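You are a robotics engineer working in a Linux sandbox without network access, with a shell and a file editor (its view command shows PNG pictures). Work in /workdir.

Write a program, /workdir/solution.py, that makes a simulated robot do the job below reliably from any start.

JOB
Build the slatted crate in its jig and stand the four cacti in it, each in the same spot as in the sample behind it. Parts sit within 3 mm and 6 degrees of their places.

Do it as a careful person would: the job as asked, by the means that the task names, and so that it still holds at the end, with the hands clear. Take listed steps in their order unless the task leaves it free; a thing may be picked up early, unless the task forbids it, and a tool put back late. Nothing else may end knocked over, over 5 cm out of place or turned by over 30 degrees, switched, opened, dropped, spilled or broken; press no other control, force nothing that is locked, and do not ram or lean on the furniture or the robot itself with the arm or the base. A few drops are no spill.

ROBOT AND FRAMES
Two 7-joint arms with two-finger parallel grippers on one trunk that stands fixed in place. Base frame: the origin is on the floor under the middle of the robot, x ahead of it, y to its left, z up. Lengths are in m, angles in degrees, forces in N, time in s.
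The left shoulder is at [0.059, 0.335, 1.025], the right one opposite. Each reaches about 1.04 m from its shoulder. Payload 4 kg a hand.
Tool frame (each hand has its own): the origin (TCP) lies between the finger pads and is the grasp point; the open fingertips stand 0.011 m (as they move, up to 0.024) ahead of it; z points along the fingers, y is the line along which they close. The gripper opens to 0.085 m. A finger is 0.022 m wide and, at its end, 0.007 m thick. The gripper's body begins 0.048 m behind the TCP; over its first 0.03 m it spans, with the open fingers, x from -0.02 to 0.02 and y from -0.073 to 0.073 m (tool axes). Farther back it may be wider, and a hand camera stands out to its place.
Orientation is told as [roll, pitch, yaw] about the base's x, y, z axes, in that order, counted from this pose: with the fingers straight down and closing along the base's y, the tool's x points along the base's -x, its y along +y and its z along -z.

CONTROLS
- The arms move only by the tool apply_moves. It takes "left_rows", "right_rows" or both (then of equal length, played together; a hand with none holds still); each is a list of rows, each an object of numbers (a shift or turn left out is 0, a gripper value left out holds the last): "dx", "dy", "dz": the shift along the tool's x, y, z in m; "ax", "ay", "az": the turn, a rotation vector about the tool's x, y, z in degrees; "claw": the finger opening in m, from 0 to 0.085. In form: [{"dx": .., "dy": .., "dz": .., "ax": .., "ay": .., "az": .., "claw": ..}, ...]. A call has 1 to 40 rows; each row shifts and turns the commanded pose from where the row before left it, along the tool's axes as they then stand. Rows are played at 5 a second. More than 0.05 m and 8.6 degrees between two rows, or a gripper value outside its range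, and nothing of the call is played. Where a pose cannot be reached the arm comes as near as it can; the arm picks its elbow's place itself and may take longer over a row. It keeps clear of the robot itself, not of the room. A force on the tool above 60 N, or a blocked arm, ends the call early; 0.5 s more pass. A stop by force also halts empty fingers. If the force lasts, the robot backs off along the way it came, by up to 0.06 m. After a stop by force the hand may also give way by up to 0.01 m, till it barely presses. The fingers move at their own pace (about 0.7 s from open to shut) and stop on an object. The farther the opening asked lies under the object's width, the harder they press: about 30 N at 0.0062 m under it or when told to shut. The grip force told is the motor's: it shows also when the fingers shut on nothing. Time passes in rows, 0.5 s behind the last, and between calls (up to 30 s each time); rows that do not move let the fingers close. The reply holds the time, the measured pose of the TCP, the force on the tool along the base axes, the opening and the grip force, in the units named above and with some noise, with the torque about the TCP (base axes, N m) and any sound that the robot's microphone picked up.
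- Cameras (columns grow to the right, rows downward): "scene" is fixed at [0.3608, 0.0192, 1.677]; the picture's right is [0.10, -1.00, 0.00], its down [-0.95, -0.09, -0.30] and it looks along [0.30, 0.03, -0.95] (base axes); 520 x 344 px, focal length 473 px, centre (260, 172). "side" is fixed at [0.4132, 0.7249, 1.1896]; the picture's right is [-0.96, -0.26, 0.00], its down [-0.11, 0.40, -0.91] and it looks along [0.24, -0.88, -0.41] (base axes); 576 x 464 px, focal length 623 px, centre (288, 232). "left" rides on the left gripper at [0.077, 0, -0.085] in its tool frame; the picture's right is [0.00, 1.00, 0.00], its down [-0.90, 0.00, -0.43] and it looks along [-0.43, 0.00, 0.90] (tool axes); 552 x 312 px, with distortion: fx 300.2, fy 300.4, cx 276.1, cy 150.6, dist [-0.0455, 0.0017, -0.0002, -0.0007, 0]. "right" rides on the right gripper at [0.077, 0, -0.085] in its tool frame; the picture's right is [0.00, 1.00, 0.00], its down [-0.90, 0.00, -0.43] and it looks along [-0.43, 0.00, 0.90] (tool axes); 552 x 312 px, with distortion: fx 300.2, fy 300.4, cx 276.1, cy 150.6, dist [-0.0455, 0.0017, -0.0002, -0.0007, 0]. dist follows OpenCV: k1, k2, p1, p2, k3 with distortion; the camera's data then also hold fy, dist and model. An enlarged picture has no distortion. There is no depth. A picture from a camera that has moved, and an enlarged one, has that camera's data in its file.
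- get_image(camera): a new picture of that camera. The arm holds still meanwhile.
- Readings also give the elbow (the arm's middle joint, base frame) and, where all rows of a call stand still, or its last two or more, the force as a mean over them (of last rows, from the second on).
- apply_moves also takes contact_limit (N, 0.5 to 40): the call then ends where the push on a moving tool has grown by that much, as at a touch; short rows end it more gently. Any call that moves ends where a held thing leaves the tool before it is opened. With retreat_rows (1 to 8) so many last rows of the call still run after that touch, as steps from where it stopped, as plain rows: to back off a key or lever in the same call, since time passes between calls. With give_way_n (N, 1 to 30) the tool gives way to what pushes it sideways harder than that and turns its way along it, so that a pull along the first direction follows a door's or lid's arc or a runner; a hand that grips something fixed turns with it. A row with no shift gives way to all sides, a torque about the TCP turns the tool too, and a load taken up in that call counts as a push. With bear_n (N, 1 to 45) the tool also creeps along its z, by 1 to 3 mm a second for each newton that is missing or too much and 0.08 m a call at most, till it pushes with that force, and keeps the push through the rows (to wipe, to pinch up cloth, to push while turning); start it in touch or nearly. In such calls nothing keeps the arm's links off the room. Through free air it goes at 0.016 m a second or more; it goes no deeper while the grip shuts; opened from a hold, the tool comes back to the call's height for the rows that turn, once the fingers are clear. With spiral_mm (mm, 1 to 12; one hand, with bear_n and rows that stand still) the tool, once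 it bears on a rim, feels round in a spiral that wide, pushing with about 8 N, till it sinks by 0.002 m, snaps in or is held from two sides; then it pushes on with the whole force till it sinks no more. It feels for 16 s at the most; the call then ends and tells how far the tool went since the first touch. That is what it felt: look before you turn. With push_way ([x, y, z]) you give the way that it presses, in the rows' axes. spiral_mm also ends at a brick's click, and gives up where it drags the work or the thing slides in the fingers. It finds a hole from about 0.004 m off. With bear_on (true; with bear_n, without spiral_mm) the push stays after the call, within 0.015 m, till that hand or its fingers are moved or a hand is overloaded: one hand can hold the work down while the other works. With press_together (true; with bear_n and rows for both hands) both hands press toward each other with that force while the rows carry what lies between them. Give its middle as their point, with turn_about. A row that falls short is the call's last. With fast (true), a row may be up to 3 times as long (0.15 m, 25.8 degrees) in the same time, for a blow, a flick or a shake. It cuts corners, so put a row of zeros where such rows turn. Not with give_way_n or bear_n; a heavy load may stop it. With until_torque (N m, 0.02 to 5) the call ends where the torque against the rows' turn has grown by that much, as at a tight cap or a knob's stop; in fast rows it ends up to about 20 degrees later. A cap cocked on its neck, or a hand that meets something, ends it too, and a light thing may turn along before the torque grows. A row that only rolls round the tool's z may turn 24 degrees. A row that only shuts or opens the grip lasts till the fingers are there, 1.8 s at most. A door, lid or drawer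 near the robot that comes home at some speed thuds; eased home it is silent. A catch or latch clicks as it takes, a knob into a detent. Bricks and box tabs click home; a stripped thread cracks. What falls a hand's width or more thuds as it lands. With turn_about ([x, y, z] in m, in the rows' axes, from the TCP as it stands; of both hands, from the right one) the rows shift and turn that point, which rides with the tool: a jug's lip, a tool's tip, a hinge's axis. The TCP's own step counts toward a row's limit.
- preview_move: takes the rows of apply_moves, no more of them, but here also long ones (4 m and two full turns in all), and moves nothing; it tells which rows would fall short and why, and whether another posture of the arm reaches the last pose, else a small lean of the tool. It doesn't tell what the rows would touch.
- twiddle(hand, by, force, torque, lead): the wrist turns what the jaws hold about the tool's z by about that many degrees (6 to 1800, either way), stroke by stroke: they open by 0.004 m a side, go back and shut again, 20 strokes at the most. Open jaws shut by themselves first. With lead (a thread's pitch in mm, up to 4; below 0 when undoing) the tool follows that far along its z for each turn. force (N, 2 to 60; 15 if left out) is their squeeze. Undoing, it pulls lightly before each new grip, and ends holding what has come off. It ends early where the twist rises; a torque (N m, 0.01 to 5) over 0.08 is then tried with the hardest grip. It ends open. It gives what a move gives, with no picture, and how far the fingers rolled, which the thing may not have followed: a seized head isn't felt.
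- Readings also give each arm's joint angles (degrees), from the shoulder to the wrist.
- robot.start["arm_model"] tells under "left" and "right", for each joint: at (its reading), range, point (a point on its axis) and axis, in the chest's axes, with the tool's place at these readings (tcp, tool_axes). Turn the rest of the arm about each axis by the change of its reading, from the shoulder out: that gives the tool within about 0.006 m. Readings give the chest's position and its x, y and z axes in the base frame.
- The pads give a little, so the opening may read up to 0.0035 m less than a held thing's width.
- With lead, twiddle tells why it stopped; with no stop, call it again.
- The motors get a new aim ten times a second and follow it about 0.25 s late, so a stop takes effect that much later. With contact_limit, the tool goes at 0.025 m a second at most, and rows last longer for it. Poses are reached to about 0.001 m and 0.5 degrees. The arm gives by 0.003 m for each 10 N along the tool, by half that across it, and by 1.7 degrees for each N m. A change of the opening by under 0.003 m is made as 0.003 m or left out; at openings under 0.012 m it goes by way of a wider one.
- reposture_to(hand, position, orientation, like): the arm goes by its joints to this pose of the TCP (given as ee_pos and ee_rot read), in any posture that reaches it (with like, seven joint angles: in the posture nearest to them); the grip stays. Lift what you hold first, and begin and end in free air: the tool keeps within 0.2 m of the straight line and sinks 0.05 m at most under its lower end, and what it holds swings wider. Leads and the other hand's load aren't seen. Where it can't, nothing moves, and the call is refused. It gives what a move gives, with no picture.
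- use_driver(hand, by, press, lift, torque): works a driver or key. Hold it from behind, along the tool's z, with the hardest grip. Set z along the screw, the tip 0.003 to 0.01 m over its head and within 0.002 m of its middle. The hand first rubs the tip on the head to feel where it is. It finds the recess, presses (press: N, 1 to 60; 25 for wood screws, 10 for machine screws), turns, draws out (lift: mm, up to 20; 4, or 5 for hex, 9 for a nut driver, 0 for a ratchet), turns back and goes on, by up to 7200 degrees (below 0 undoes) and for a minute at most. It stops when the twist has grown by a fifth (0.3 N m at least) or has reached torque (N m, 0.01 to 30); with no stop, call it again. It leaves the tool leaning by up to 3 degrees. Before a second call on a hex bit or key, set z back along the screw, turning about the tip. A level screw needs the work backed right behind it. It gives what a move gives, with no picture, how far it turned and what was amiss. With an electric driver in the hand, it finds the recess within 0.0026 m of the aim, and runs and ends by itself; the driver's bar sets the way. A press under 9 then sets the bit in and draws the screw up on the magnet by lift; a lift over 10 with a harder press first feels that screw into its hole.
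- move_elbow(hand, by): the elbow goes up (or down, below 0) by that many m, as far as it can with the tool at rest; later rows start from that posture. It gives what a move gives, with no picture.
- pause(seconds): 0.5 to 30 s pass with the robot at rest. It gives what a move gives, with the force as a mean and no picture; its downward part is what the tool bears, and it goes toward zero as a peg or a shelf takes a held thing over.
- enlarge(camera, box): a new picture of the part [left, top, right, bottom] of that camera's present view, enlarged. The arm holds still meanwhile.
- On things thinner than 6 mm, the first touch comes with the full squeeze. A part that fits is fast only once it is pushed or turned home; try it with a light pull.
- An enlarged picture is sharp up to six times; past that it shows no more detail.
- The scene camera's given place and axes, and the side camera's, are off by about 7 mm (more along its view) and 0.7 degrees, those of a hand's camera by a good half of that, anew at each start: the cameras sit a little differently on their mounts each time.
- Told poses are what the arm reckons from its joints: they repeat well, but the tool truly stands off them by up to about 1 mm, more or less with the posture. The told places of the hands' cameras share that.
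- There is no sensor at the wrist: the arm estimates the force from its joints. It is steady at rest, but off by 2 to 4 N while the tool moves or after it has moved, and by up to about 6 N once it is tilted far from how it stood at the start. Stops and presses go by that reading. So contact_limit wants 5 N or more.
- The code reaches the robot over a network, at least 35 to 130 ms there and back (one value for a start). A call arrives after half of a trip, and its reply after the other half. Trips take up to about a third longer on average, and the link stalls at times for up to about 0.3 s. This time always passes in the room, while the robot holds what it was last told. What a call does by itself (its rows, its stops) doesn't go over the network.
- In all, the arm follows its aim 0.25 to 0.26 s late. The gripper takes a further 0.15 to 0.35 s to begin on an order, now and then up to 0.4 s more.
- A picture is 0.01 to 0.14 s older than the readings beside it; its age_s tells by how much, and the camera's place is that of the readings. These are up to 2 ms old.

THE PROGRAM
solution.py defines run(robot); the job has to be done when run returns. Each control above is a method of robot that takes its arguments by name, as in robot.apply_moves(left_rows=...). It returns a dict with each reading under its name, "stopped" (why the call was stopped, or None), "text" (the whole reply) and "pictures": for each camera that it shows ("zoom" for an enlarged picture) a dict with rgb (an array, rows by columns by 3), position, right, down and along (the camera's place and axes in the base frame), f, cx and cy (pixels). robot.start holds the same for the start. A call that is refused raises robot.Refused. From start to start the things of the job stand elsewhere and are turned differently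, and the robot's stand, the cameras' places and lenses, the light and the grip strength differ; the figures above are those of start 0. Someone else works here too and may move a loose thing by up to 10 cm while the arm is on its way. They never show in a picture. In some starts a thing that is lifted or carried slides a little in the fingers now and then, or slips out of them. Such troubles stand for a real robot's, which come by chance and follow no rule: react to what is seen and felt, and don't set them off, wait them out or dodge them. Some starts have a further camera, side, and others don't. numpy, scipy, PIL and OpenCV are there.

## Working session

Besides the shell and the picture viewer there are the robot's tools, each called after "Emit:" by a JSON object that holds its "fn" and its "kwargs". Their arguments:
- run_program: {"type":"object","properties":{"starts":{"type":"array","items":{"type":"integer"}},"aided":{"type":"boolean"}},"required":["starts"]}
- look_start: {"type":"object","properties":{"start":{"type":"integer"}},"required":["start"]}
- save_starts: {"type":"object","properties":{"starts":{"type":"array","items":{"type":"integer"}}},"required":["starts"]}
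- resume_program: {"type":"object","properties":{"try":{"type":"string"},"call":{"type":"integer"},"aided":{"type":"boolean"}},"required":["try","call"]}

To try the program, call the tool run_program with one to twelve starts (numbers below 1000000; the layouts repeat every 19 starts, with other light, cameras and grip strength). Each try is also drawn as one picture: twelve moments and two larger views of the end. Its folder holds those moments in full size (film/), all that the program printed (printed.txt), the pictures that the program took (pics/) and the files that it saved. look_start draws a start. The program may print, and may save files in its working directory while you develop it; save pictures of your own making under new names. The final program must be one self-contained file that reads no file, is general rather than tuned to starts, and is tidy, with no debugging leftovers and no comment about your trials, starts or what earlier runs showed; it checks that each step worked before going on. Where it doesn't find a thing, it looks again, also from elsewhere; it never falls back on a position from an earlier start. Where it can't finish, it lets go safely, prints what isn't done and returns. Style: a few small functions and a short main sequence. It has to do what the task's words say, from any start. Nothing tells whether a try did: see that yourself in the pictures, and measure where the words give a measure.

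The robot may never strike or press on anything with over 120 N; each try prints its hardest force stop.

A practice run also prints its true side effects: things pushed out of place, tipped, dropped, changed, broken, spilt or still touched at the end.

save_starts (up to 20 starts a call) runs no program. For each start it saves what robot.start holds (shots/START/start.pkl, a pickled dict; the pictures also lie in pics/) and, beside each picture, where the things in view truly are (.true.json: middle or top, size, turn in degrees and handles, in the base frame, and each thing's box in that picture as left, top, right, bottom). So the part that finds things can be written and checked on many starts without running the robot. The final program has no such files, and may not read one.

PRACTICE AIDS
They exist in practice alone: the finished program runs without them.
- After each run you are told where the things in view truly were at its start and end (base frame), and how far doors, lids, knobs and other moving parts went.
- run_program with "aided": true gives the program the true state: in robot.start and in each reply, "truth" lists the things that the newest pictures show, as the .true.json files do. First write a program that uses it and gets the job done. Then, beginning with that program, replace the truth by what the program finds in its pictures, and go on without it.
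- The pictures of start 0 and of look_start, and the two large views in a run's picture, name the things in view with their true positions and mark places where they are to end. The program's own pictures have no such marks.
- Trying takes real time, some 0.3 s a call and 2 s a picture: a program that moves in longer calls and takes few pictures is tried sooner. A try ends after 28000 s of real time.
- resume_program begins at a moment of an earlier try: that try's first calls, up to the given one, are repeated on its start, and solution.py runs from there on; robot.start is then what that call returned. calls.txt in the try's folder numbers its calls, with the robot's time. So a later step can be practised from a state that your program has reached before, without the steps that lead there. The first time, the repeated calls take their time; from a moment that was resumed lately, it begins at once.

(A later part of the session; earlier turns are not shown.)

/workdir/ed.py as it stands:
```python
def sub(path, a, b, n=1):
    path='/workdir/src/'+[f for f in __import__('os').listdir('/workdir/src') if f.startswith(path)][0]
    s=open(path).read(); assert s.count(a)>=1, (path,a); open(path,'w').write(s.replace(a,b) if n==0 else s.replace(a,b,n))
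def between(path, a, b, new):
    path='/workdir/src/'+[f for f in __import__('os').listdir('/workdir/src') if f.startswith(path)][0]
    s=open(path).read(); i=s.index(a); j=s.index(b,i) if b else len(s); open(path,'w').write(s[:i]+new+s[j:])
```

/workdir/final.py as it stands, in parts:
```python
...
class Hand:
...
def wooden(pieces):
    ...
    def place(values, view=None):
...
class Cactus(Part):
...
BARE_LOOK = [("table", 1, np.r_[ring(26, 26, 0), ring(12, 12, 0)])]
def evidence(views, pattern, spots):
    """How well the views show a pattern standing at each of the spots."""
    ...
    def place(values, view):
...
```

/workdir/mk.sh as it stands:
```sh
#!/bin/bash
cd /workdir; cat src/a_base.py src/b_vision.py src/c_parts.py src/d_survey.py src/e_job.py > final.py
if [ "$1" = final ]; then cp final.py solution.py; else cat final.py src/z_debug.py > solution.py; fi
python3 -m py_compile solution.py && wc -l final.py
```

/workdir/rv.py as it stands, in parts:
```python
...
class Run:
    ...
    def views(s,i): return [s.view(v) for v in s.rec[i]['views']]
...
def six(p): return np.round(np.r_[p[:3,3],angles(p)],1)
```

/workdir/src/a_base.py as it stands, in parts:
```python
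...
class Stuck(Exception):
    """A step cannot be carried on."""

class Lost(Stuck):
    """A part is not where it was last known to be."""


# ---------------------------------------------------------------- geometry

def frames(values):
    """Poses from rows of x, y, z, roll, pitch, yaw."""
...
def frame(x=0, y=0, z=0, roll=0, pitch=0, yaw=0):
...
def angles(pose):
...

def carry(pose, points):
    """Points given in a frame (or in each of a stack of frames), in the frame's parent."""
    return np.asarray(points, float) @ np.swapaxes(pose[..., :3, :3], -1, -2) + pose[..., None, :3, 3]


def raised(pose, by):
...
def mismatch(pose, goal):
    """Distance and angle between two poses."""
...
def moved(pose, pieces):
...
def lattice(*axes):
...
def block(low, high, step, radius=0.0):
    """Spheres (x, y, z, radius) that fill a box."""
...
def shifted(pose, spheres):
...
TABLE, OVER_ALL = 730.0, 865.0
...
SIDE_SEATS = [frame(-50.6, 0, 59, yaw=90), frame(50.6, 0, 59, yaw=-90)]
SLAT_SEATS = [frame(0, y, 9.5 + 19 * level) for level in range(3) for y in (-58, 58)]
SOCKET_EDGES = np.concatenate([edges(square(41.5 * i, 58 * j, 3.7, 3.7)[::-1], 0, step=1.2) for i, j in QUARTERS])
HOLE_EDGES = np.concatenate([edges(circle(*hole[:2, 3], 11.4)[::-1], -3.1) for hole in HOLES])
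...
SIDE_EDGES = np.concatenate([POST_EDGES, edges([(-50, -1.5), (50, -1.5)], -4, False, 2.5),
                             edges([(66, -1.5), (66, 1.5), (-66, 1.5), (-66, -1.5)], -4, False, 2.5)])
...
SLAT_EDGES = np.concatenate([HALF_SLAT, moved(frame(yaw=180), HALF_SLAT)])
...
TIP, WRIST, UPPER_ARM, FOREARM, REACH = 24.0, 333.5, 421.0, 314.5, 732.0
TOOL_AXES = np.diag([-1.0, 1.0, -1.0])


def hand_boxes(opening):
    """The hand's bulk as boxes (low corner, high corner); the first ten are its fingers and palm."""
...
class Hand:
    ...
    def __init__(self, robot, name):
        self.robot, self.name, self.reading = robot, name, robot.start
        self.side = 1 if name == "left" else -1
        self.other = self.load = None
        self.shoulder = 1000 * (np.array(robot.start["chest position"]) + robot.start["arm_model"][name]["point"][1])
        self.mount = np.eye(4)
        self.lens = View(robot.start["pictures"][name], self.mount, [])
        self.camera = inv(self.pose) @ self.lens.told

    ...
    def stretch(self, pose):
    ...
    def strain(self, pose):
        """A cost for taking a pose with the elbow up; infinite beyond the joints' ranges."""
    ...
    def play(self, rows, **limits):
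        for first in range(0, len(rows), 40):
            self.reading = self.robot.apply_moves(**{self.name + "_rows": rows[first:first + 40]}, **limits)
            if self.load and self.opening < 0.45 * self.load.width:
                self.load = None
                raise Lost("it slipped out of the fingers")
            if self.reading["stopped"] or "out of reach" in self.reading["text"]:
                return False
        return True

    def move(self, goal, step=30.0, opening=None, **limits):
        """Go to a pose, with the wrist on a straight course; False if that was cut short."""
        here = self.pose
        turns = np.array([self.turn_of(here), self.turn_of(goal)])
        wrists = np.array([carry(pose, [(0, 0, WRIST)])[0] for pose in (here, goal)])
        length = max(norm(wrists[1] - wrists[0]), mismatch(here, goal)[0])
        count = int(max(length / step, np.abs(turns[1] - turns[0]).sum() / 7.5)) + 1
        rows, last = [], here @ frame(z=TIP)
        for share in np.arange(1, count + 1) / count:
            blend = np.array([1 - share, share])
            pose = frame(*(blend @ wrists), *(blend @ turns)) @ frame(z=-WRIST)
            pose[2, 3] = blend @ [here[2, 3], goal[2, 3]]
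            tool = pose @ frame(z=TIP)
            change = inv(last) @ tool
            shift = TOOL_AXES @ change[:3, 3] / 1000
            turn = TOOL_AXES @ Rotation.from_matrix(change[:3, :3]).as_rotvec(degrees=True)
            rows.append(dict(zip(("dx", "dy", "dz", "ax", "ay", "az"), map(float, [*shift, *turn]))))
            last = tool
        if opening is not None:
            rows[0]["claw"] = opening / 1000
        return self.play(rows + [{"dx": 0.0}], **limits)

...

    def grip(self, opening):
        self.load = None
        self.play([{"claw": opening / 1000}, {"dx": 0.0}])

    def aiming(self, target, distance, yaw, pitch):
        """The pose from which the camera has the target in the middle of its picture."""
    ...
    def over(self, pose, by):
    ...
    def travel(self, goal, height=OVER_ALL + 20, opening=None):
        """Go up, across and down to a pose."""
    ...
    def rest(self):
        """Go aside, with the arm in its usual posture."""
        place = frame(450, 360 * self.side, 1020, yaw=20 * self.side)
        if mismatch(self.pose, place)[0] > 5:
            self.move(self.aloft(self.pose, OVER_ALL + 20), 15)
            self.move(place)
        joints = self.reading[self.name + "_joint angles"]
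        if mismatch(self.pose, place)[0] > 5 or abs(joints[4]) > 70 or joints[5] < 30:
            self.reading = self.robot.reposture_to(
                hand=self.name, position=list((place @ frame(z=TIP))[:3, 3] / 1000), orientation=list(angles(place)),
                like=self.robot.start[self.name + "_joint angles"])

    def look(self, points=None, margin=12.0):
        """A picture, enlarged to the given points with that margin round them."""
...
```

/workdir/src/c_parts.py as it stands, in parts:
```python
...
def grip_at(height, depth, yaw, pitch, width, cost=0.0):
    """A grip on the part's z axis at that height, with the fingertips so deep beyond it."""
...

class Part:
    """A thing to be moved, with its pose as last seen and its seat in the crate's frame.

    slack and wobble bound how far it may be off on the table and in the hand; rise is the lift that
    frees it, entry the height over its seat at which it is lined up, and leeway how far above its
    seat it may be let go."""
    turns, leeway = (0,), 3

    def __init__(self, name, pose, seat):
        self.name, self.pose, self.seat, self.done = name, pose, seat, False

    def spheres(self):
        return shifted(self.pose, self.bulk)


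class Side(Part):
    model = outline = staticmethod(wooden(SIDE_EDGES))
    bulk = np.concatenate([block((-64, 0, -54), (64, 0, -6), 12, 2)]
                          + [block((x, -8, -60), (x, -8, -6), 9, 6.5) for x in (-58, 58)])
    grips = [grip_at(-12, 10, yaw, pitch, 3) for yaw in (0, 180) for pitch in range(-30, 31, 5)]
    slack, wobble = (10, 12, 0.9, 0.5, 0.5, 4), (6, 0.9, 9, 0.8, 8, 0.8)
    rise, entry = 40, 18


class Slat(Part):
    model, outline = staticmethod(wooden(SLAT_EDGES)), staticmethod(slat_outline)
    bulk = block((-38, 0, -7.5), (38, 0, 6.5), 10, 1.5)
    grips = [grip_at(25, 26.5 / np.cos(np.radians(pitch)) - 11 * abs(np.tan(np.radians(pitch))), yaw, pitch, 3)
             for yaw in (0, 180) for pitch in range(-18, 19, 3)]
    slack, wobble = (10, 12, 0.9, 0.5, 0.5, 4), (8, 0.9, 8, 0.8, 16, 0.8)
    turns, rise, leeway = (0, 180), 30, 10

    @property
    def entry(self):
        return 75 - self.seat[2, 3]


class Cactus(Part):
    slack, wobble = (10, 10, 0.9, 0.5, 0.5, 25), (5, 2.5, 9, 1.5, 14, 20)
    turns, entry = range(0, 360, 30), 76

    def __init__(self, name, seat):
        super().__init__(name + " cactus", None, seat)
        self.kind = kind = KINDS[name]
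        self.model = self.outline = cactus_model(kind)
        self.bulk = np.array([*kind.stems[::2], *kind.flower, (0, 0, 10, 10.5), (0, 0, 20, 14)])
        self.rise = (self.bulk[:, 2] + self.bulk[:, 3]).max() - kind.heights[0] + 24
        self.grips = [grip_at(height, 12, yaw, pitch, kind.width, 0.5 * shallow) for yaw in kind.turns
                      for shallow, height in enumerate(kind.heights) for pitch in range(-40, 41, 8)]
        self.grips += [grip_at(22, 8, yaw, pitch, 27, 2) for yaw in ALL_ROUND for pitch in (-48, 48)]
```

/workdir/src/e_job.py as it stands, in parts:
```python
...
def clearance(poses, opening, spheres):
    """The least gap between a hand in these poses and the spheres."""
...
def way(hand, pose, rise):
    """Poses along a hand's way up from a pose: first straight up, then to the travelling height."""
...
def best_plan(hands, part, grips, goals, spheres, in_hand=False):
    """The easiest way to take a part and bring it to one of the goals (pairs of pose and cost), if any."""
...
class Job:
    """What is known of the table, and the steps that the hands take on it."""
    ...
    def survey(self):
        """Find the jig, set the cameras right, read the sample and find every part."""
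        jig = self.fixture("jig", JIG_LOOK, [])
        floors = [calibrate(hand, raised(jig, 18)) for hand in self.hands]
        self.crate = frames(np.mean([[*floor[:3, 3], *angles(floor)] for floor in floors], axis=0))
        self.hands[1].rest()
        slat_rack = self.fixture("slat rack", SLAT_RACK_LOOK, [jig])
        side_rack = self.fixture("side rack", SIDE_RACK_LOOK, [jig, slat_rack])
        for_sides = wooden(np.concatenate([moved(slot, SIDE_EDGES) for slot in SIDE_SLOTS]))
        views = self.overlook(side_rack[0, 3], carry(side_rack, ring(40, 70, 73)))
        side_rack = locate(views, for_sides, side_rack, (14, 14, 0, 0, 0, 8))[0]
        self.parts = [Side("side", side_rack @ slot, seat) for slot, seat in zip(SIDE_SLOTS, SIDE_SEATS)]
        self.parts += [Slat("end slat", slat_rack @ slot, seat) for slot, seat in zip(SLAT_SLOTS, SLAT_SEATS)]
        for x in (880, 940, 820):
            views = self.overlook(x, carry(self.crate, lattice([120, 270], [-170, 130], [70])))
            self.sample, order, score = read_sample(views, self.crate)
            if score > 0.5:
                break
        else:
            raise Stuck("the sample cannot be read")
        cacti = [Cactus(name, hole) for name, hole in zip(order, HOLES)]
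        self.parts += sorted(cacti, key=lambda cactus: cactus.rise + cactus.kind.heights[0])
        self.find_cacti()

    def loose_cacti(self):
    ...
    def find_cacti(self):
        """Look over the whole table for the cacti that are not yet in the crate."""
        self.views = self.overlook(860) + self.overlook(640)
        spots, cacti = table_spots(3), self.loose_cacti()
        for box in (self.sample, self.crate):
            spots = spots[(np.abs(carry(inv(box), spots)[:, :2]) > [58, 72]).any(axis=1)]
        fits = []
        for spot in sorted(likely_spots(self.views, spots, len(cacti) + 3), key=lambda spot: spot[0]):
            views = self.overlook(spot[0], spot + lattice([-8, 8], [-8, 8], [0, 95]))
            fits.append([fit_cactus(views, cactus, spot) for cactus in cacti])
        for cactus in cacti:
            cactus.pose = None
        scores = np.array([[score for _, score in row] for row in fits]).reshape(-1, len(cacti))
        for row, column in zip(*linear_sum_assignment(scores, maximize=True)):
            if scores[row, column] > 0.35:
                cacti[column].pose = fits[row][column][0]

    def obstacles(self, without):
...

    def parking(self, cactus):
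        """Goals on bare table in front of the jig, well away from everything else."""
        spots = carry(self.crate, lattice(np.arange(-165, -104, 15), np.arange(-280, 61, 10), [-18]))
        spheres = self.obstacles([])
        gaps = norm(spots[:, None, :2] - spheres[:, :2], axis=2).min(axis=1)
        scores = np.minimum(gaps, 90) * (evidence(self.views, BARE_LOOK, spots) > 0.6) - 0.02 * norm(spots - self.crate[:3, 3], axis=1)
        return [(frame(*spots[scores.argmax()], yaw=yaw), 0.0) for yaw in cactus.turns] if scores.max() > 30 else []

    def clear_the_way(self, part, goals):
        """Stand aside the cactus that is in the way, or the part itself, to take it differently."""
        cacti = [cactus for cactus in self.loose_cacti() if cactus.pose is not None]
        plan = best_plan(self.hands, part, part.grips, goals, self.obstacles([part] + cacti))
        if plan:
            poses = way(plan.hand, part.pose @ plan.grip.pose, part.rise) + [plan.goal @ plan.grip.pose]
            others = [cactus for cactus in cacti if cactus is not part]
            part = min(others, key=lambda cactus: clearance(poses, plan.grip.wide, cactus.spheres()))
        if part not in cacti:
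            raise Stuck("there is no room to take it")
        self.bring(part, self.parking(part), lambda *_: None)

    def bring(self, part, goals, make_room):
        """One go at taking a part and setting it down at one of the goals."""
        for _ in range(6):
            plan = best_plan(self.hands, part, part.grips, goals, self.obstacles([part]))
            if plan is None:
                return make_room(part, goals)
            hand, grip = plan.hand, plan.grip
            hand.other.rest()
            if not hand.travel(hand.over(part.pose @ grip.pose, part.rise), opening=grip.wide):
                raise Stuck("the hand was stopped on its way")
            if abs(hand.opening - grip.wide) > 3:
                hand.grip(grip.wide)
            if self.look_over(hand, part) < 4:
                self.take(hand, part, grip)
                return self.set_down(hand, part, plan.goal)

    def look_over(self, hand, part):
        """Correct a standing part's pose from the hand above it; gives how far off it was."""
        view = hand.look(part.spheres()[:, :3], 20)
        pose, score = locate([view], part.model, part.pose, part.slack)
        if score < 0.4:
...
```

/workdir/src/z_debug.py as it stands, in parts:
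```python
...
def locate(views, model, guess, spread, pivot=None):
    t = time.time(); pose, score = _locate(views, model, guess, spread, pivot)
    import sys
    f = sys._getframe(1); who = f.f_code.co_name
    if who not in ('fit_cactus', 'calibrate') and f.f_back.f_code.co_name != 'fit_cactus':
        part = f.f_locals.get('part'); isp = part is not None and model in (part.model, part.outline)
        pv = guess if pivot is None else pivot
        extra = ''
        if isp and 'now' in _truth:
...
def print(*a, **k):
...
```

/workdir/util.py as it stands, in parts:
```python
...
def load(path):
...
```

```bash
cd /workdir; python3 show.py 015:16 0.9 4 30 31 43 44 50 51 57 58 67 68 80 81
```

```text
(1988, 852) [(497, 284), (497, 284), (497, 284), (497, 284), (497, 284), (497, 284)]
```

View /workdir/v/a.png

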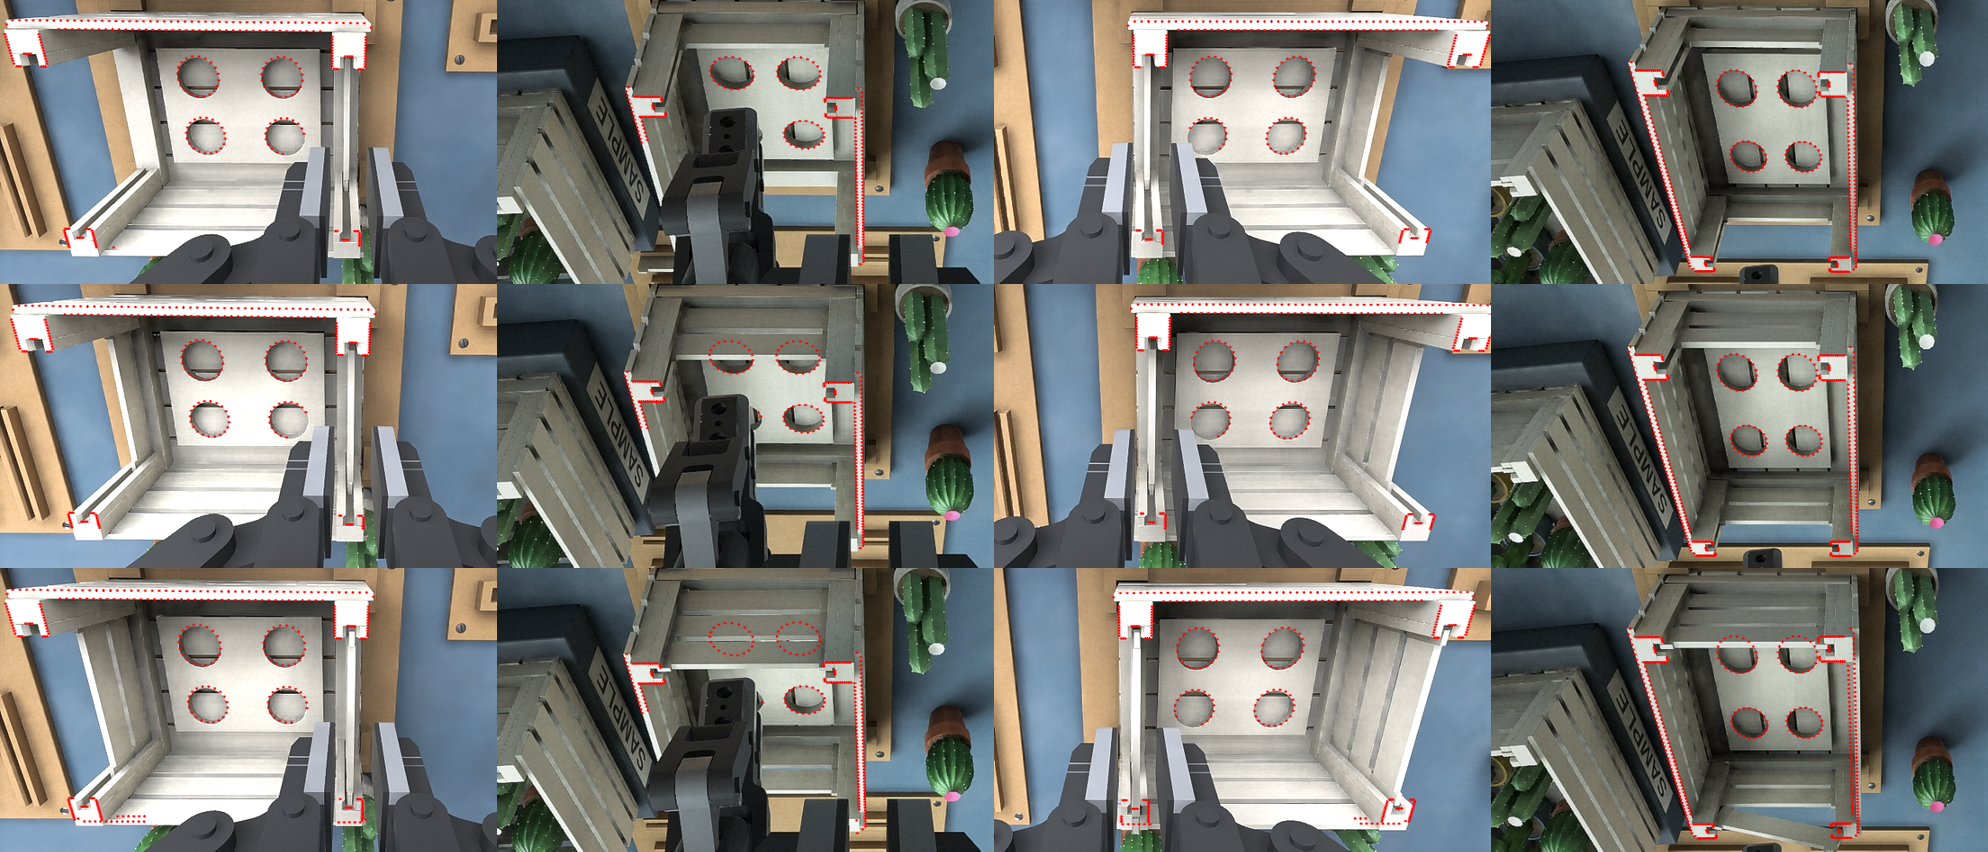

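```bash
cd /workdir; cat > t26.py <<'E'
from rv import *
import time
S={'015:7':[11,17,24,41,48,65,71,91],'015:3':[8,35,42,76,83,105,130,137],'015:16':[5,23,30,43,50,57,67,80]}
seats=SIDE_SEATS+SLAT_SEATS
for n,ids in S.items():
    r=Run(n)
    for k,i in enumerate(ids):
        crate=r.rec[i]['guess']; vs=[]
        marks=[moved(s,SIDE_EDGES) if k>=j else SOCKET_EDGES[SOCKET_EDGES[:,0,0]*s[0,3]>0] for j,s in enumerate(SIDE_SEATS)]
        for j in (i,i+1):
            v=r.views(j)[0]
            p,s=locate([v],wooden(np.concatenate([HOLE_EDGES]+marks)),crate,(4,4,.1,.1,.1,1.5)); v.pose=crate@inv(p)@v.pose; vs.append(v)
        out=''
        t=time.time()
        if k>=2:
            g=crate@seats[k]; p,s=locate(vs,wooden(SLAT_EDGES),g,(3,3,8,.5,12,4)); out+='slat %s %.2f'%(six(inv(g)@p),s)
        for j in range(min(k+1,2)):
            g=crate@seats[j]; pv=g@frame(0,-9,-59); p,s=locate(vs,wooden(SIDE_EDGES),g,(1.5,.8,3,7,2,.8),pv); out+=' | %s %.2f'%(six(inv(pv)@p@inv(g)@pv),s)
        T=[x for x in r.rec[i+1]['truth'] if 'side' in x['name'] and abs(x['centre'][1]*1000-crate[1,3])<30]
        print(n,k,out,[(x['tilt']) for x in sorted(T,key=lambda x:x['centre'][0])],'%.1fs'%(time.time()-t))
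E
python3 t26.py
```

```text
015:7 0  | [-0.  -0.  -0.1  0.1  0.  -0.1] 0.86 [0] 0.0s
015:7 1  | [ 0.1  0.2 -0.1  0.2 -0.1  0.1] 0.75 | [-0.4  0.1  0.7  0.1  0.7  0. ] 0.91 [0, 1] 0.1s
015:7 2 slat [ 3.2 -0.3 -0.5 -0.   0.4  0.2] 0.67 | [-0.1 -0.  -0.   0.   0.1  0. ] 0.89 | [ 0.2 -0.   0.1  0.   0.4  0.1] 0.81 [0, 1] 0.4s
015:7 3 slat [-0.  -0.4 -0.2  0.   0.3  0.6] 0.69 | [ 0.1  0.1  0.   0.1 -0.1 -0.1] 0.85 | [-0.4  0.2 -0.1  0.2  0.2  0. ] 0.92 [0, 0] 0.4s
015:7 4 slat [ 0.2  0.1 -0.4 -0.  -0.3 -0.2] 0.71 | [0.1 0.1 0.  0.1 0.  0. ] 0.90 | [-0.1 -0.1  0.2 -0.   0.   0.1] 0.88 [0, 0] 0.4s
015:7 5 slat [ 0.8 -0.  -0.2  0.  -0.1  0.1] 0.72 | [ 0.3  0.1 -0.1  0.  -0.2 -0.1] 0.94 | [-0.4  0.3 -0.1  0.3  0.2  0. ] 1.00 [0, 0] 0.4s
015:7 6 slat [-0.9 -0.  -0.6 -0.  -0.7 -0.2] 0.76 | [-0.   0.   0.5 -0.1 -0.2 -0.1] 0.88 | [ 0.2  0.2 -0.2  0.2 -0.2  0. ] 0.99 [0, 0] 0.4s
015:7 7 slat [-0.4 -0.5 -0.3 -0.  -0.4 -0.1] 0.70 | [ 0.1  0.1  0.  -0.1 -0.1 -0. ] 0.93 | [-0.1  0.3  0.   0.2  0.1  0. ] 1.00 [0, 0] 0.4s
015:3 0  | [-0.  -0.2  0.1 -0.2 -0.  -0.1] 0.80 [0] 0.0s
015:3 1  | [ 0.4 -0.2 -0.8  0.3 -0.3  0.2] 0.84 | [0.  0.  1.  0.4 0.5 0.1] 0.90 [0, 1] 0.1s
015:3 2 slat [ 0.5  0.  -1.1 -0.  -0.3 -0. ] 0.74 | [ 0.3  0.1  0.2  0.1 -0.3 -0.1] 0.75 | [ 0.1 -0.  -0.  -0.  -0.1  0.1] 0.79 [0, 0] 0.4s
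015:3 3 slat [ 2.9 -0.1 -0.9  0.  -0.3 -0.4] 0.76 | [-0.1 -0.   0.1  0.2  1.  -0.2] 0.89 | [-0.2  0.  -0.3  0.   0.4  0.1] 0.92 [0, 0] 0.4s
015:3 4 slat [ 1.  -0.2 -0.7  0.  -0.3  0. ] 0.73 | [ 0.1  0.   0.3  0.  -0.2 -0.1] 0.78 | [ 0.  -0.  -0.  -0.1 -0.   0. ] 0.83 [0, 0] 0.4s
015:3 5 slat [ 0.6 -0.6 -0.2  0.  -0.  -0.4] 0.76 | [ 0.1  0.1  0.4 -1.8  0.9 -0.3] 0.87 | [ 0.   0.1 -0.1  0.1 -0.7 -0.2] 0.99 [2, 0] 0.4s
015:3 6 slat [-1.5  0.  -0.6  0.  -0.3  0.1] 0.74 | [ 0.2 -0.   0.3 -0.  -0.3 -0.1] 0.81 | [ 0.2  0.1  0.1 -0.2 -0.1  0.4] 0.88 [1, 0] 0.4s
015:3 7 slat [-1.3 -0.2 -1.7 -0.   0.3  0.2] 0.65 | [-0.7  0.  -0.6  0.   0.6 -0.2] 0.92 | [-0.2  0.4 -0.3  0.3  0.   0. ] 0.87 [0, 0] 0.4s
015:16 0  | [ 0.1 -0.1 -0.1  0.  -0.1  0. ] 0.81 [0] 0.0s
015:16 1  | [ 0.3  0.2 -0.1  0.2 -0.3  0.2] 0.82 | [-0.1  0.2 -0.2  0.1  0.2  0.1] 0.96 [0, 0] 0.1s
015:16 2 slat [-0.7 -0.1 -0.7 -0.  -0.1  0.3] 0.66 | [-0.1  0.1 -0.2  0.2  0.   0. ] 0.82 | [-0.2 -0.1 -0.4 -0.  -0.1 -0.2] 0.94 [0, 0] 0.4s
015:16 3 slat [ 0.4 -0.  -0.3  0.   0.3  0. ] 0.74 | [ 0.1  0.  -0.1  0.4 -0.   0.3] 0.89 | [-0.3  0.1 -0.4  0.1  0.1  0. ] 0.95 [0, 0] 0.4s
015:16 4 slat [ 2.4  0.1 -0.6  0.   0.   0.4] 0.73 | [ 0.1  0.1 -0.2  0.1  0.1  0. ] 0.81 | [-0.3 -0.1 -0.5  0.1 -0.  -0.2] 0.84 [0, 0] 0.4s
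015:16 5 slat [-0.6 -0.3 -0.5  0.   0.5  0.1] 0.73 | [ 0.2  0.1 -0.1  0.3 -0.   0.3] 0.89 | [-0.3  0.1 -0.3  0.1  0.1  0. ] 0.98 [0, 0] 0.4s
015:16 6 slat [-1.2 -0.3 -0.5  0.  -0.1 -0.1] 0.74 | [-0.1 -0.   0.  -0.   0.1  0. ] 0.87 | [ 0.1  0.  -0.2  0.  -0.1  0. ] 0.92 [0, 0] 0.4s
015:16 7 slat [-2.1  1.2  8.3 -0.  12.2 -4.5] 0.64 | [ 0.1  0.1  0.2 -1.3  0.  -0.1] 0.78 | [ 0.2  0.1 -0.2  0.  -0.2  0.1] 0.94 [2, 0] 0.4s
```

```bash
cd /workdir; python3 - <<'E'
from ed import *
sub('a','''class Lost(Stuck):
    """A part is not where it was last known to be."""
''','''class Lost(Stuck):
    """A part is not where it was last known to be."""

    def __init__(self, part, why):
        super().__init__(why)
        self.part = part
''')
sub('a','''def carry(pose, points):''','''def values_of(pose):
    return np.r_[pose[:3, 3], angles(pose)]


def carry(pose, points):''')
sub('a','''TOOL_AXES = np.diag([-1.0, 1.0, -1.0])
''','''TOOL_AXES = np.diag([-1.0, 1.0, -1.0])
ARM_PLAY = np.array([0.6, 0.6, 0.6, 0.2, 0.2, 0.2])
''')
sub('a','''        self.other = self.load = None
''','''        self.other = self.load = None
        self.aim = self.pose
''')
sub('a','''            if self.load and self.opening < 0.45 * self.load.width:
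                self.load = None
                raise Lost("it slipped out of the fingers")
''','')
sub('a','''        here = self.pose
        turns''','''        here = self.aim
        turns''')
between('a','''        return self.play(rows + [{"dx": 0.0}], **limits)''','''    def grip(self''','''        free = self.play(rows + [{"dx": 0.0}], **limits)
        # Rows start from the pose last aimed at. The arm's own play is only partly chased, a push not at all.
        gap = values_of(inv(goal) @ self.pose)
        self.aim = goal if free and limits else goal @ frames(gap - 0.7 * np.clip(gap, -ARM_PLAY, ARM_PLAY))
        if self.load and self.opening < 0.45 * self.load.grip.width:
            part, self.load = self.load, None
            raise Lost(part, "it slipped out of the fingers")
        return free

    def feel(self, goal, step, force):
        """Move until a touch of that force, and leave no push behind; False if there was such a touch."""
        free = self.move(goal, step, contact_limit=force)
        if free and self.pose[2, 3] - goal[2, 3] > 1.8:
            self.move(raised(goal, self.pose[2, 3] - goal[2, 3]))
        return free

''')
sub('a','''                like=self.robot.start[self.name + "_joint angles"])
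''','''                like=self.robot.start[self.name + "_joint angles"])
            self.aim = self.pose
''')
between('c','class Part:','class Cactus(Part)','''class Part:
    """A thing to be moved, with its pose as last seen and its seat in the crate's frame.

    slack, wobble and settle bound how far it may be off on the table, in the hand and (about its foot) in
    its seat. rise is the lift that frees it, and entry the height over its seat at which it is lined up."""
    turns, foot = (0,), frame()

    def __init__(self, name, pose, seat):
        self.name, self.pose, self.seat, self.done = name, pose, seat, False
        self.grip = self.held = None

    def spheres(self):
        return shifted(self.pose, self.bulk)

    def apart(self, pose, other):
        """The farthest that any point of the part goes from one pose to the other."""
        return norm(carry(pose, self.bulk[:, :3]) - carry(other, self.bulk[:, :3]), axis=1).max()


class Side(Part):
    model = outline = staticmethod(wooden(SIDE_EDGES))
    bulk = np.concatenate([block((-64, 0, -54), (64, 0, -6), 12, 2)]
                          + [block((x, -8, -60), (x, -8, -6), 9, 6.5) for x in (-58, 58)])
    grips = [grip_at(-12, 10, yaw, pitch, 3) for yaw in (0, 180) for pitch in range(-30, 31, 5)]
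    slack, wobble, settle = (10, 12, 0.9, 0.5, 0.5, 4), (6, 0.9, 9, 0.8, 8, 0.8), (1.5, 0.8, 6, 7, 4, 0.8)
    rise, entry, foot = 40, 18, frame(0, -9, -59)


class Slat(Part):
    model, outline = staticmethod(wooden(SLAT_EDGES)), staticmethod(slat_outline)
    bulk = block((-38, 0, -7.5), (38, 0, 6.5), 10, 1.5)
    grips = [grip_at(25, 26.5 / np.cos(np.radians(pitch)) - 11 * abs(np.tan(np.radians(pitch))), yaw, pitch, 3)
             for yaw in (0, 180) for pitch in range(-18, 19, 3)]
    slack, wobble, settle = (10, 12, 0.9, 0.5, 0.5, 4), (8, 0.9, 8, 0.8, 16, 0.8), (0.3, 3, 10, 0.5, 16, 6)
    turns, rise = (0, 180), 30

    @property
    def entry(self):
        return 75 - self.seat[2, 3]


''')
sub('c','''    slack, wobble = (10, 10, 0.9, 0.5, 0.5, 25), (5, 2.5, 9, 1.5, 14, 20)
''','''    slack, wobble, settle = (10, 10, 0.9, 0.5, 0.5, 25), (5, 2.5, 9, 1.5, 14, 20), (4, 4, 7, 10, 10, 20)
''')
sub('e','frames(np.mean([[*floor[:3, 3], *angles(floor)] for floor in floors], axis=0))','frames(np.mean([values_of(floor) for floor in floors], axis=0))')
sub('e','if scores[row, column] > 0.35:','if scores[row, column] > 0.42:')
between('e','    def parking(self',None,'''    def parking(self, cactus):
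        """Goals on bare table in front of the jig, well away from everything else."""
        spots = carry(self.crate, lattice(np.arange(-165, -104, 15), np.arange(-280, 61, 10), [-18]))
        gaps = norm(spots[:, None, :2] - self.obstacles([])[:, :2], axis=2).min(axis=1)
        bare = evidence(self.views, BARE_LOOK, spots) > 0.6
        scores = np.minimum(gaps, 90) * bare - 0.02 * norm(spots - self.crate[:3, 3], axis=1)
        return [(frame(*spots[scores.argmax()], yaw=yaw), 0.0) for yaw in cactus.turns if scores.max() > 30]

    def clear_the_way(self, part):
        """Stand aside the cactus that is in the way, or the part itself, to take it differently."""
        cacti = [cactus for cactus in self.loose_cacti() if cactus.pose is not None]
        plan = best_plan(self.hands, part, part.grips, self.seats(part), self.obstacles([part] + cacti))
        if plan:
            poses = way(plan.hand, part.pose @ plan.grip.pose, part.rise) + [plan.goal @ plan.grip.pose]
            others = [cactus for cactus in cacti if cactus is not part]
            part = min(others, key=lambda cactus: clearance(poses, plan.grip.wide, cactus.spheres()))
        plan = self.fetch(part, self.parking(part)) if part in cacti else None
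        if plan is None:
            raise Stuck("there is no room to take it")
        self.stand(plan.hand, part, plan.goal)

    def fetch(self, part, goals):
        """Take a part in a way that suits one of the goals; gives the plan, or None if there is no such way."""
        for _ in range(6):
            plan = best_plan(self.hands, part, part.grips, goals, self.obstacles([part]))
            if plan is None:
                return None
            self.hover(plan.hand, part, plan.grip)
            if self.look_over(plan.hand, part) < 8:
                self.pinch(plan.hand, part, plan.grip)
                self.lift(plan.hand, part, plan.grip)
                return plan
        raise Lost(part, "it cannot be made out clearly")

    def hover(self, hand, part, grip):
        hand.other.rest()
        if not hand.travel(hand.over(part.pose @ grip.pose, part.rise), opening=grip.wide):
            raise Stuck("the hand was stopped on its way")
        if abs(hand.opening - grip.wide) > 3:
            hand.grip(grip.wide)

    def look_over(self, hand, part):
        """Correct a standing part's pose from the hand above it; gives how far off it was."""
        view = hand.look(part.spheres()[:, :3], 20)
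        pose, score = locate([view], part.model, part.pose, part.slack)
        if score < 0.4:
            raise Lost(part, "it is not where it was seen")
        shift, turn = mismatch(pose, part.pose)
        part.pose = pose
        return max(shift, turn / 3)

    def pinch(self, hand, part, grip):
        """Come down by touch and shut the fingers on a part."""
        above = hand.over(part.pose @ grip.pose, part.rise)
        hand.move(above, 5)
        if hand.feel(part.pose @ grip.pose, 4, 8):
            hand.grip(max(grip.width - 8, 0))
            if 0.45 * grip.width < hand.opening < grip.width + 4:
                return
            hand.grip(grip.wide)
        hand.move(above, 8)
        raise Lost(part, "the fingers did not get hold of it")

    def lift(self, hand, part, grip):
        hand.load, part.grip, part.held = part, grip, inv(hand.pose) @ part.pose
        hand.move(raised(hand.aim, 10), 2.5)
        hand.move(hand.over(part.pose @ grip.pose, part.rise), 5)

    def ferry(self, hand, part, pose):
        """Carry the held part to a pose, passing over everything on the table."""
        lowest = (shifted(hand.pose @ part.held, part.bulk) @ [0, 0, 1, -1]).min()
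        if not hand.travel(hand.over(pose @ inv(part.held), 0), OVER_ALL + hand.pose[2, 3] - lowest):
            raise Stuck("the hand was stopped on its way")

    def let_go(self, hand, part, pose, rise):
        hand.grip(part.grip.loose)
        part.pose = pose
        hand.move(hand.over(hand.aim, rise), 8)

    def stand(self, hand, part, goal):
        """Set the held part down by touch alone."""
        self.ferry(hand, part, raised(goal, part.rise))
        hand.feel(raised(goal, -3) @ inv(part.held), 3, 6)
        self.let_go(hand, part, goal, part.rise)

    def watch(self, hand, target):
        """Bring the other hand's camera to where it sees a point at this hand's fingers from the side."""
        watcher = hand.other
        body = shifted(hand.pose, np.concatenate([block(low, high, 25) for low, high in hand_boxes(hand.opening)]))

        def cost(pose):
            cramped = max(35 - clearance([pose], 6, body), 0)
            distance = norm(pose[:3, 3] - target)
            return watcher.strain(pose) / 4 + cramped + distance / 200 - 2 * abs(pose[:3, 0] @ hand.pose[:3, 1])

        best = min((watcher.aiming(target, distance, yaw * watcher.side, -22)
                    for yaw in (0, 20, 270, 295) for distance in (340, 390, 450)), key=cost)
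        if mismatch(watcher.pose, best)[0] > 30:
            watcher.travel(best, opening=6)

    def sight(self, hand, points):
        """A picture of the crate and some points, set right by the crate, and how far off that seemed to stand."""
        view = hand.look(np.r_[points, carry(self.crate, lattice([-48, 48], [-62, 62], [0, 59]))], 8)
        marks = [moved(side.seat, SIDE_EDGES) if side.done else SOCKET_EDGES[SOCKET_EDGES[:, 0, 0] * side.seat[0, 3] > 0]
                 for side in self.parts[:2]]
        pose, _ = locate([view], wooden(np.concatenate([HOLE_EDGES] + marks)), self.crate, (4, 4, 0.1, 0.1, 0.1, 1.5))
        offset = pose @ inv(self.crate)
        view.pose = inv(offset) @ view.pose
        return view, offset

    def measure(self, hand, part):
        """See from both hands how the part lies in one; gives how far the crate seems to stand off from it."""
        points = carry(hand.pose @ part.held, part.bulk[:, :3])
        self.watch(hand, points.mean(axis=0) - [0, 0, 10])
        (own, offset), (other, _) = self.sight(hand, points), self.sight(hand.other, points)
        holder = inv(offset) @ hand.pose
        pivot = frame(*carry(holder, [(0, 0, 10)])[0], yaw=angles(holder)[2])
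        pose, score = locate([own, other], part.outline, holder @ part.held, part.wobble, pivot)
        if score < 0.25:
            raise Stuck("it cannot be seen in the hand")
        part.held = inv(holder) @ pose
        return offset

    def lower(self, hand, part, seat):
        """Lower the hand by touch toward the pose that seats its part; True if it gets there."""
        if isinstance(part, Slat):
            # An end that catches on a post turns the slat in the fingers, too lightly to be felt.
            before, free = part.held, hand.feel(raised(seat, part.entry - 14), 3, 7)
            self.measure(hand, part)
            if not free or part.apart(before, part.held) > 3.5:
                return False
        if hand.feel(raised(seat, 3), 4, 7):
            hand.feel(raised(seat, -6), 1.5, 7)
        return hand.pose[2, 3] - seat[2, 3] < 3

    def insert(self, hand, part, goal):
        """Line the held part up by sight and lower it into its seat, a little more aside at each new try."""
        self.ferry(hand, part, raised(goal, part.entry))
        tries = 0
        for _ in range(18):
            before = part.held
            offset = self.measure(hand, part)
            if isinstance(part, Cactus):
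                goal = goal @ frame(yaw=angles(inv(before) @ part.held)[2])
            aside = 0.42 * np.sqrt(tries) * np.array([np.cos(2.4 * tries), np.sin(2.4 * tries)])
            seat = frame(*aside) @ offset @ goal @ inv(part.held)
            if hand.stretch(seat) > REACH or clearance([seat], part.grip.loose, self.obstacles([part])) < 0.5:
                raise Stuck("it has turned too far in the fingers")
            hand.travel(raised(seat, part.entry), hand.pose[2, 3])
            if part.apart(before, part.held) < 2.5:
                if self.lower(hand, part, seat):
                    return self.let_go(hand, part, goal, part.entry)
                hand.move(raised(seat, part.entry), 4)
                tries += 1
        raise Stuck("it will not go in")

    def inspect(self, hand, part):
        """See from both hands whether a part has stayed in its seat, and the sides upright in theirs."""
        points = part.spheres()[:, :3]
        views = [self.sight(camera, points)[0] for camera in (hand, hand.other)]
        pose, score = locate(views, part.model, part.pose, part.settle, part.pose @ part.foot)
        if score < 0.3:
            raise Lost(part, "it cannot be seen in its seat")
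        part.pose, off = pose, inv(self.crate @ part.seat @ part.foot) @ pose @ part.foot
        part.done = norm(off[:3, 3]) < 3 and off[2, 2] > np.cos(np.radians(6))
        for side in self.parts[:2]:
            if side.done and not isinstance(part, Cactus):
                upright = self.crate @ side.seat
                pose, _ = locate(views, side.model, upright, side.settle, upright @ side.foot)
                if angles(inv(upright) @ pose)[0] < -1.2:
                    self.straighten(side)

    def straighten(self, side):
        """Stand a side upright that leans outward, by shutting the fingers on it where it belongs."""
        side.pose = upright = self.crate @ side.seat
        grips = [grip._replace(wide=24) for grip in side.grips]
        plan = best_plan(self.hands, side, grips, [(upright, 0.0)], self.obstacles([side]))
        if plan:
            self.hover(plan.hand, side, plan.grip)
            side.pose, side.grip = self.sight(plan.hand, side.spheres()[:, :3])[1] @ upright, plan.grip
            self.pinch(plan.hand, side, plan.grip)
            self.let_go(plan.hand, side, upright, side.rise)

    def put_back(self):
        """Return whatever is held to where it was taken."""
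        for hand in self.hands:
            if hand.load:
                self.stand(hand, hand.load, hand.load.pose)

    def go_at(self, part):
        """The next thing to do toward seating a part."""
        if part.pose is None:
            return self.find_cacti()
        plan = self.fetch(part, self.seats(part))
        if plan is None:
            return self.clear_the_way(part)
        self.insert(plan.hand, part, plan.goal)
        self.inspect(plan.hand, part)

    def install(self, part):
        """Go at a part until it is seen to sit in its place."""
        for _ in range(10):
            try:
                self.put_back()
                self.go_at(part)
            except Stuck as reason:
                print(f"{part.name}: {reason}")
                if isinstance(reason, Lost) and isinstance(reason.part, Cactus):
                    self.find_cacti()
            if part.done:
                return
        raise Stuck(f"the {part.name} is not in its place")


def run(robot):
    job = Job(robot)
    try:
        job.survey()
        for part in job.parts:
            job.install(part)
    except (Stuck, robot.Refused) as reason:
        print("Not done:", reason)
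        job.put_back()
    for hand in job.hands:
        hand.rest()
''')
sub('z',"isp = part is not None and model in (part.model, part.outline)","part = f.f_locals.get('side', part); isp = part is not None and model in (part.model, part.outline)")
E
./mk.sh
```

```text
1064 final.py
```

Emit:
{"fn": "run_program", "kwargs": {"starts": [7,14], "aided": true}}

```text
start 7: the program ran to its end; ended at 249 s after 174 calls; force stops 0; side effects: none; picture: runs/018_start7/film.png
truly, at the start (base frame, m): slatted crate side middle [0.727, -0.235, 0.769], turned -90.0 degrees; slatted crate side middle [0.775, -0.235, 0.769], turned -90.0 degrees; eared end slat middle [0.626, 0.181, 0.744], turned -90.0 degrees; eared end slat middle [0.626, 0.145, 0.744], turned -90.0 degrees; eared end slat middle [0.626, 0.109, 0.744], turned -90.0 degrees; eared end slat middle [0.74, 0.181, 0.744], turned -90.0 degrees; eared end slat middle [0.74, 0.145, 0.744], turned -90.0 degrees; eared end slat middle [0.74, 0.109, 0.744], turned -90.0 degrees; big potted barrel cactus middle [0.529, -0.092, 0.76], turned 3.0 degrees; big potted cluster cactus middle [0.653, -0.175, 0.77], turned -149.0 degrees; big potted saguaro cactus middle [0.519, -0.03, 0.777], turned -167.0 degrees; big potted column cactus middle [0.566, 0.032, 0.772], turned -39.0 degrees; dresser shelf middle [0.601, 0.335, 0.748], turned -90.0 degrees; dresser cornice middle [0.537, 0.35, 0.739], turned -90.0 degrees; dresser shelf middle [0.659, 0.335, 0.748], turned -90.0 degrees; plate rack middle [0.74, 0.335, 0.787], turned -90.0 degrees
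truly, at the end (base frame, m): slatted crate side middle [0.634, -0.04, 0.773], turned 90.0 degrees; slatted crate side middle [0.712, -0.18, 0.744], turned -88.0 degrees; eared end slat middle [0.626, 0.181, 0.744], turned -90.0 degrees; eared end slat middle [0.626, 0.145, 0.744], turned -90.0 degrees; eared end slat middle [0.626, 0.109, 0.744], turned -90.0 degrees; eared end slat middle [0.74, 0.181, 0.744], turned -90.0 degrees; eared end slat middle [0.74, 0.145, 0.744], turned -90.0 degrees; eared end slat middle [0.74, 0.109, 0.744], turned -90.0 degrees; big potted barrel cactus middle [0.529, -0.092, 0.76], turned 3.0 degrees; big potted cluster cactus middle [0.653, -0.175, 0.77], turned -149.0 degrees; big potted saguaro cactus middle [0.519, -0.03, 0.777], turned -167.0 degrees; big potted column cactus middle [0.566, 0.032, 0.772], turned -39.0 degrees; dresser cornice middle [0.537, 0.35, 0.739], turned -90.0 degrees; dresser shelf middle [0.601, 0.335, 0.748], turned -90.0 degrees; dresser shelf middle [0.659, 0.335, 0.748], turned -90.0 degrees; dresser base middle [0.668, 0.525, 0.765], turned -90.0 degrees
side: it slipped out of the fingers
side: it is not where it was seen
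side: it is not where it was seen
side: it is not where it was seen
side: it is not where it was seen
side: it is not where it was seen
side: it is not where it was seen
side: it is not where it was seen
side: it is not where it was seen
side: it is not where it was seen
Not done: the side is not in its place

start 14: the program ran to its end; ended at 95 s after 62 calls; force stops 0; side effects: none; picture: runs/018_start14/film.png
truly, at the start (base frame, m): slatted crate side middle [0.726, -0.185, 0.769], turned -90.0 degrees; slatted crate side middle [0.774, -0.185, 0.769], turned -90.0 degrees; eared end slat middle [0.626, 0.231, 0.744], turned -90.0 degrees; eared end slat middle [0.626, 0.195, 0.744], turned -90.0 degrees; eared end slat middle [0.626, 0.159, 0.744], turned -90.0 degrees; eared end slat middle [0.74, 0.231, 0.744], turned -90.0 degrees; eared end slat middle [0.74, 0.195, 0.744], turned -90.0 degrees; eared end slat middle [0.74, 0.159, 0.744], turned -90.0 degrees; big potted barrel cactus middle [0.683, -0.199, 0.76], turned -130.0 degrees; big potted cluster cactus middle [0.687, -0.108, 0.77], turned 166.0 degrees; big potted saguaro cactus middle [0.765, -0.073, 0.777], turned -170.0 degrees; big potted column cactus middle [0.555, 0.095, 0.772], turned 87.0 degrees; dresser cornice middle [0.537, 0.4, 0.739], turned -90.0 degrees; dresser shelf middle [0.601, 0.385, 0.748], turned -90.0 degrees; dresser shelf middle [0.659, 0.385, 0.748], turned -90.0 degrees; plate rack middle [0.74, 0.385, 0.787], turned -90.0 degrees
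truly, at the end (base frame, m): slatted crate side middle [0.726, -0.185, 0.769], turned -90.0 degrees; slatted crate side middle [0.774, -0.185, 0.769], turned -90.0 degrees; eared end slat middle [0.626, 0.231, 0.744], turned -90.0 degrees; eared end slat middle [0.626, 0.195, 0.744], turned -90.0 degrees; eared end slat middle [0.626, 0.159, 0.744], turned -90.0 degrees; eared end slat middle [0.74, 0.231, 0.744], turned -90.0 degrees; eared end slat middle [0.74, 0.195, 0.744], turned -90.0 degrees; eared end slat middle [0.74, 0.159, 0.744], turned -90.0 degrees; big potted barrel cactus middle [0.683, -0.199, 0.76], turned -130.0 degrees; big potted cluster cactus middle [0.687, -0.108, 0.77], turned 166.0 degrees; big potted saguaro cactus middle [0.765, -0.073, 0.777], turned -170.0 degrees; big potted column cactus middle [0.555, 0.095, 0.772], turned 87.0 degrees; dresser cornice middle [0.537, 0.4, 0.739], turned -90.0 degrees; dresser shelf middle [0.601, 0.385, 0.748], turned -90.0 degrees; dresser shelf middle [0.659, 0.385, 0.748], turned -90.0 degrees; plate rack middle [0.74, 0.385, 0.787], turned -90.0 degrees
Not done: the side rack was not found
```

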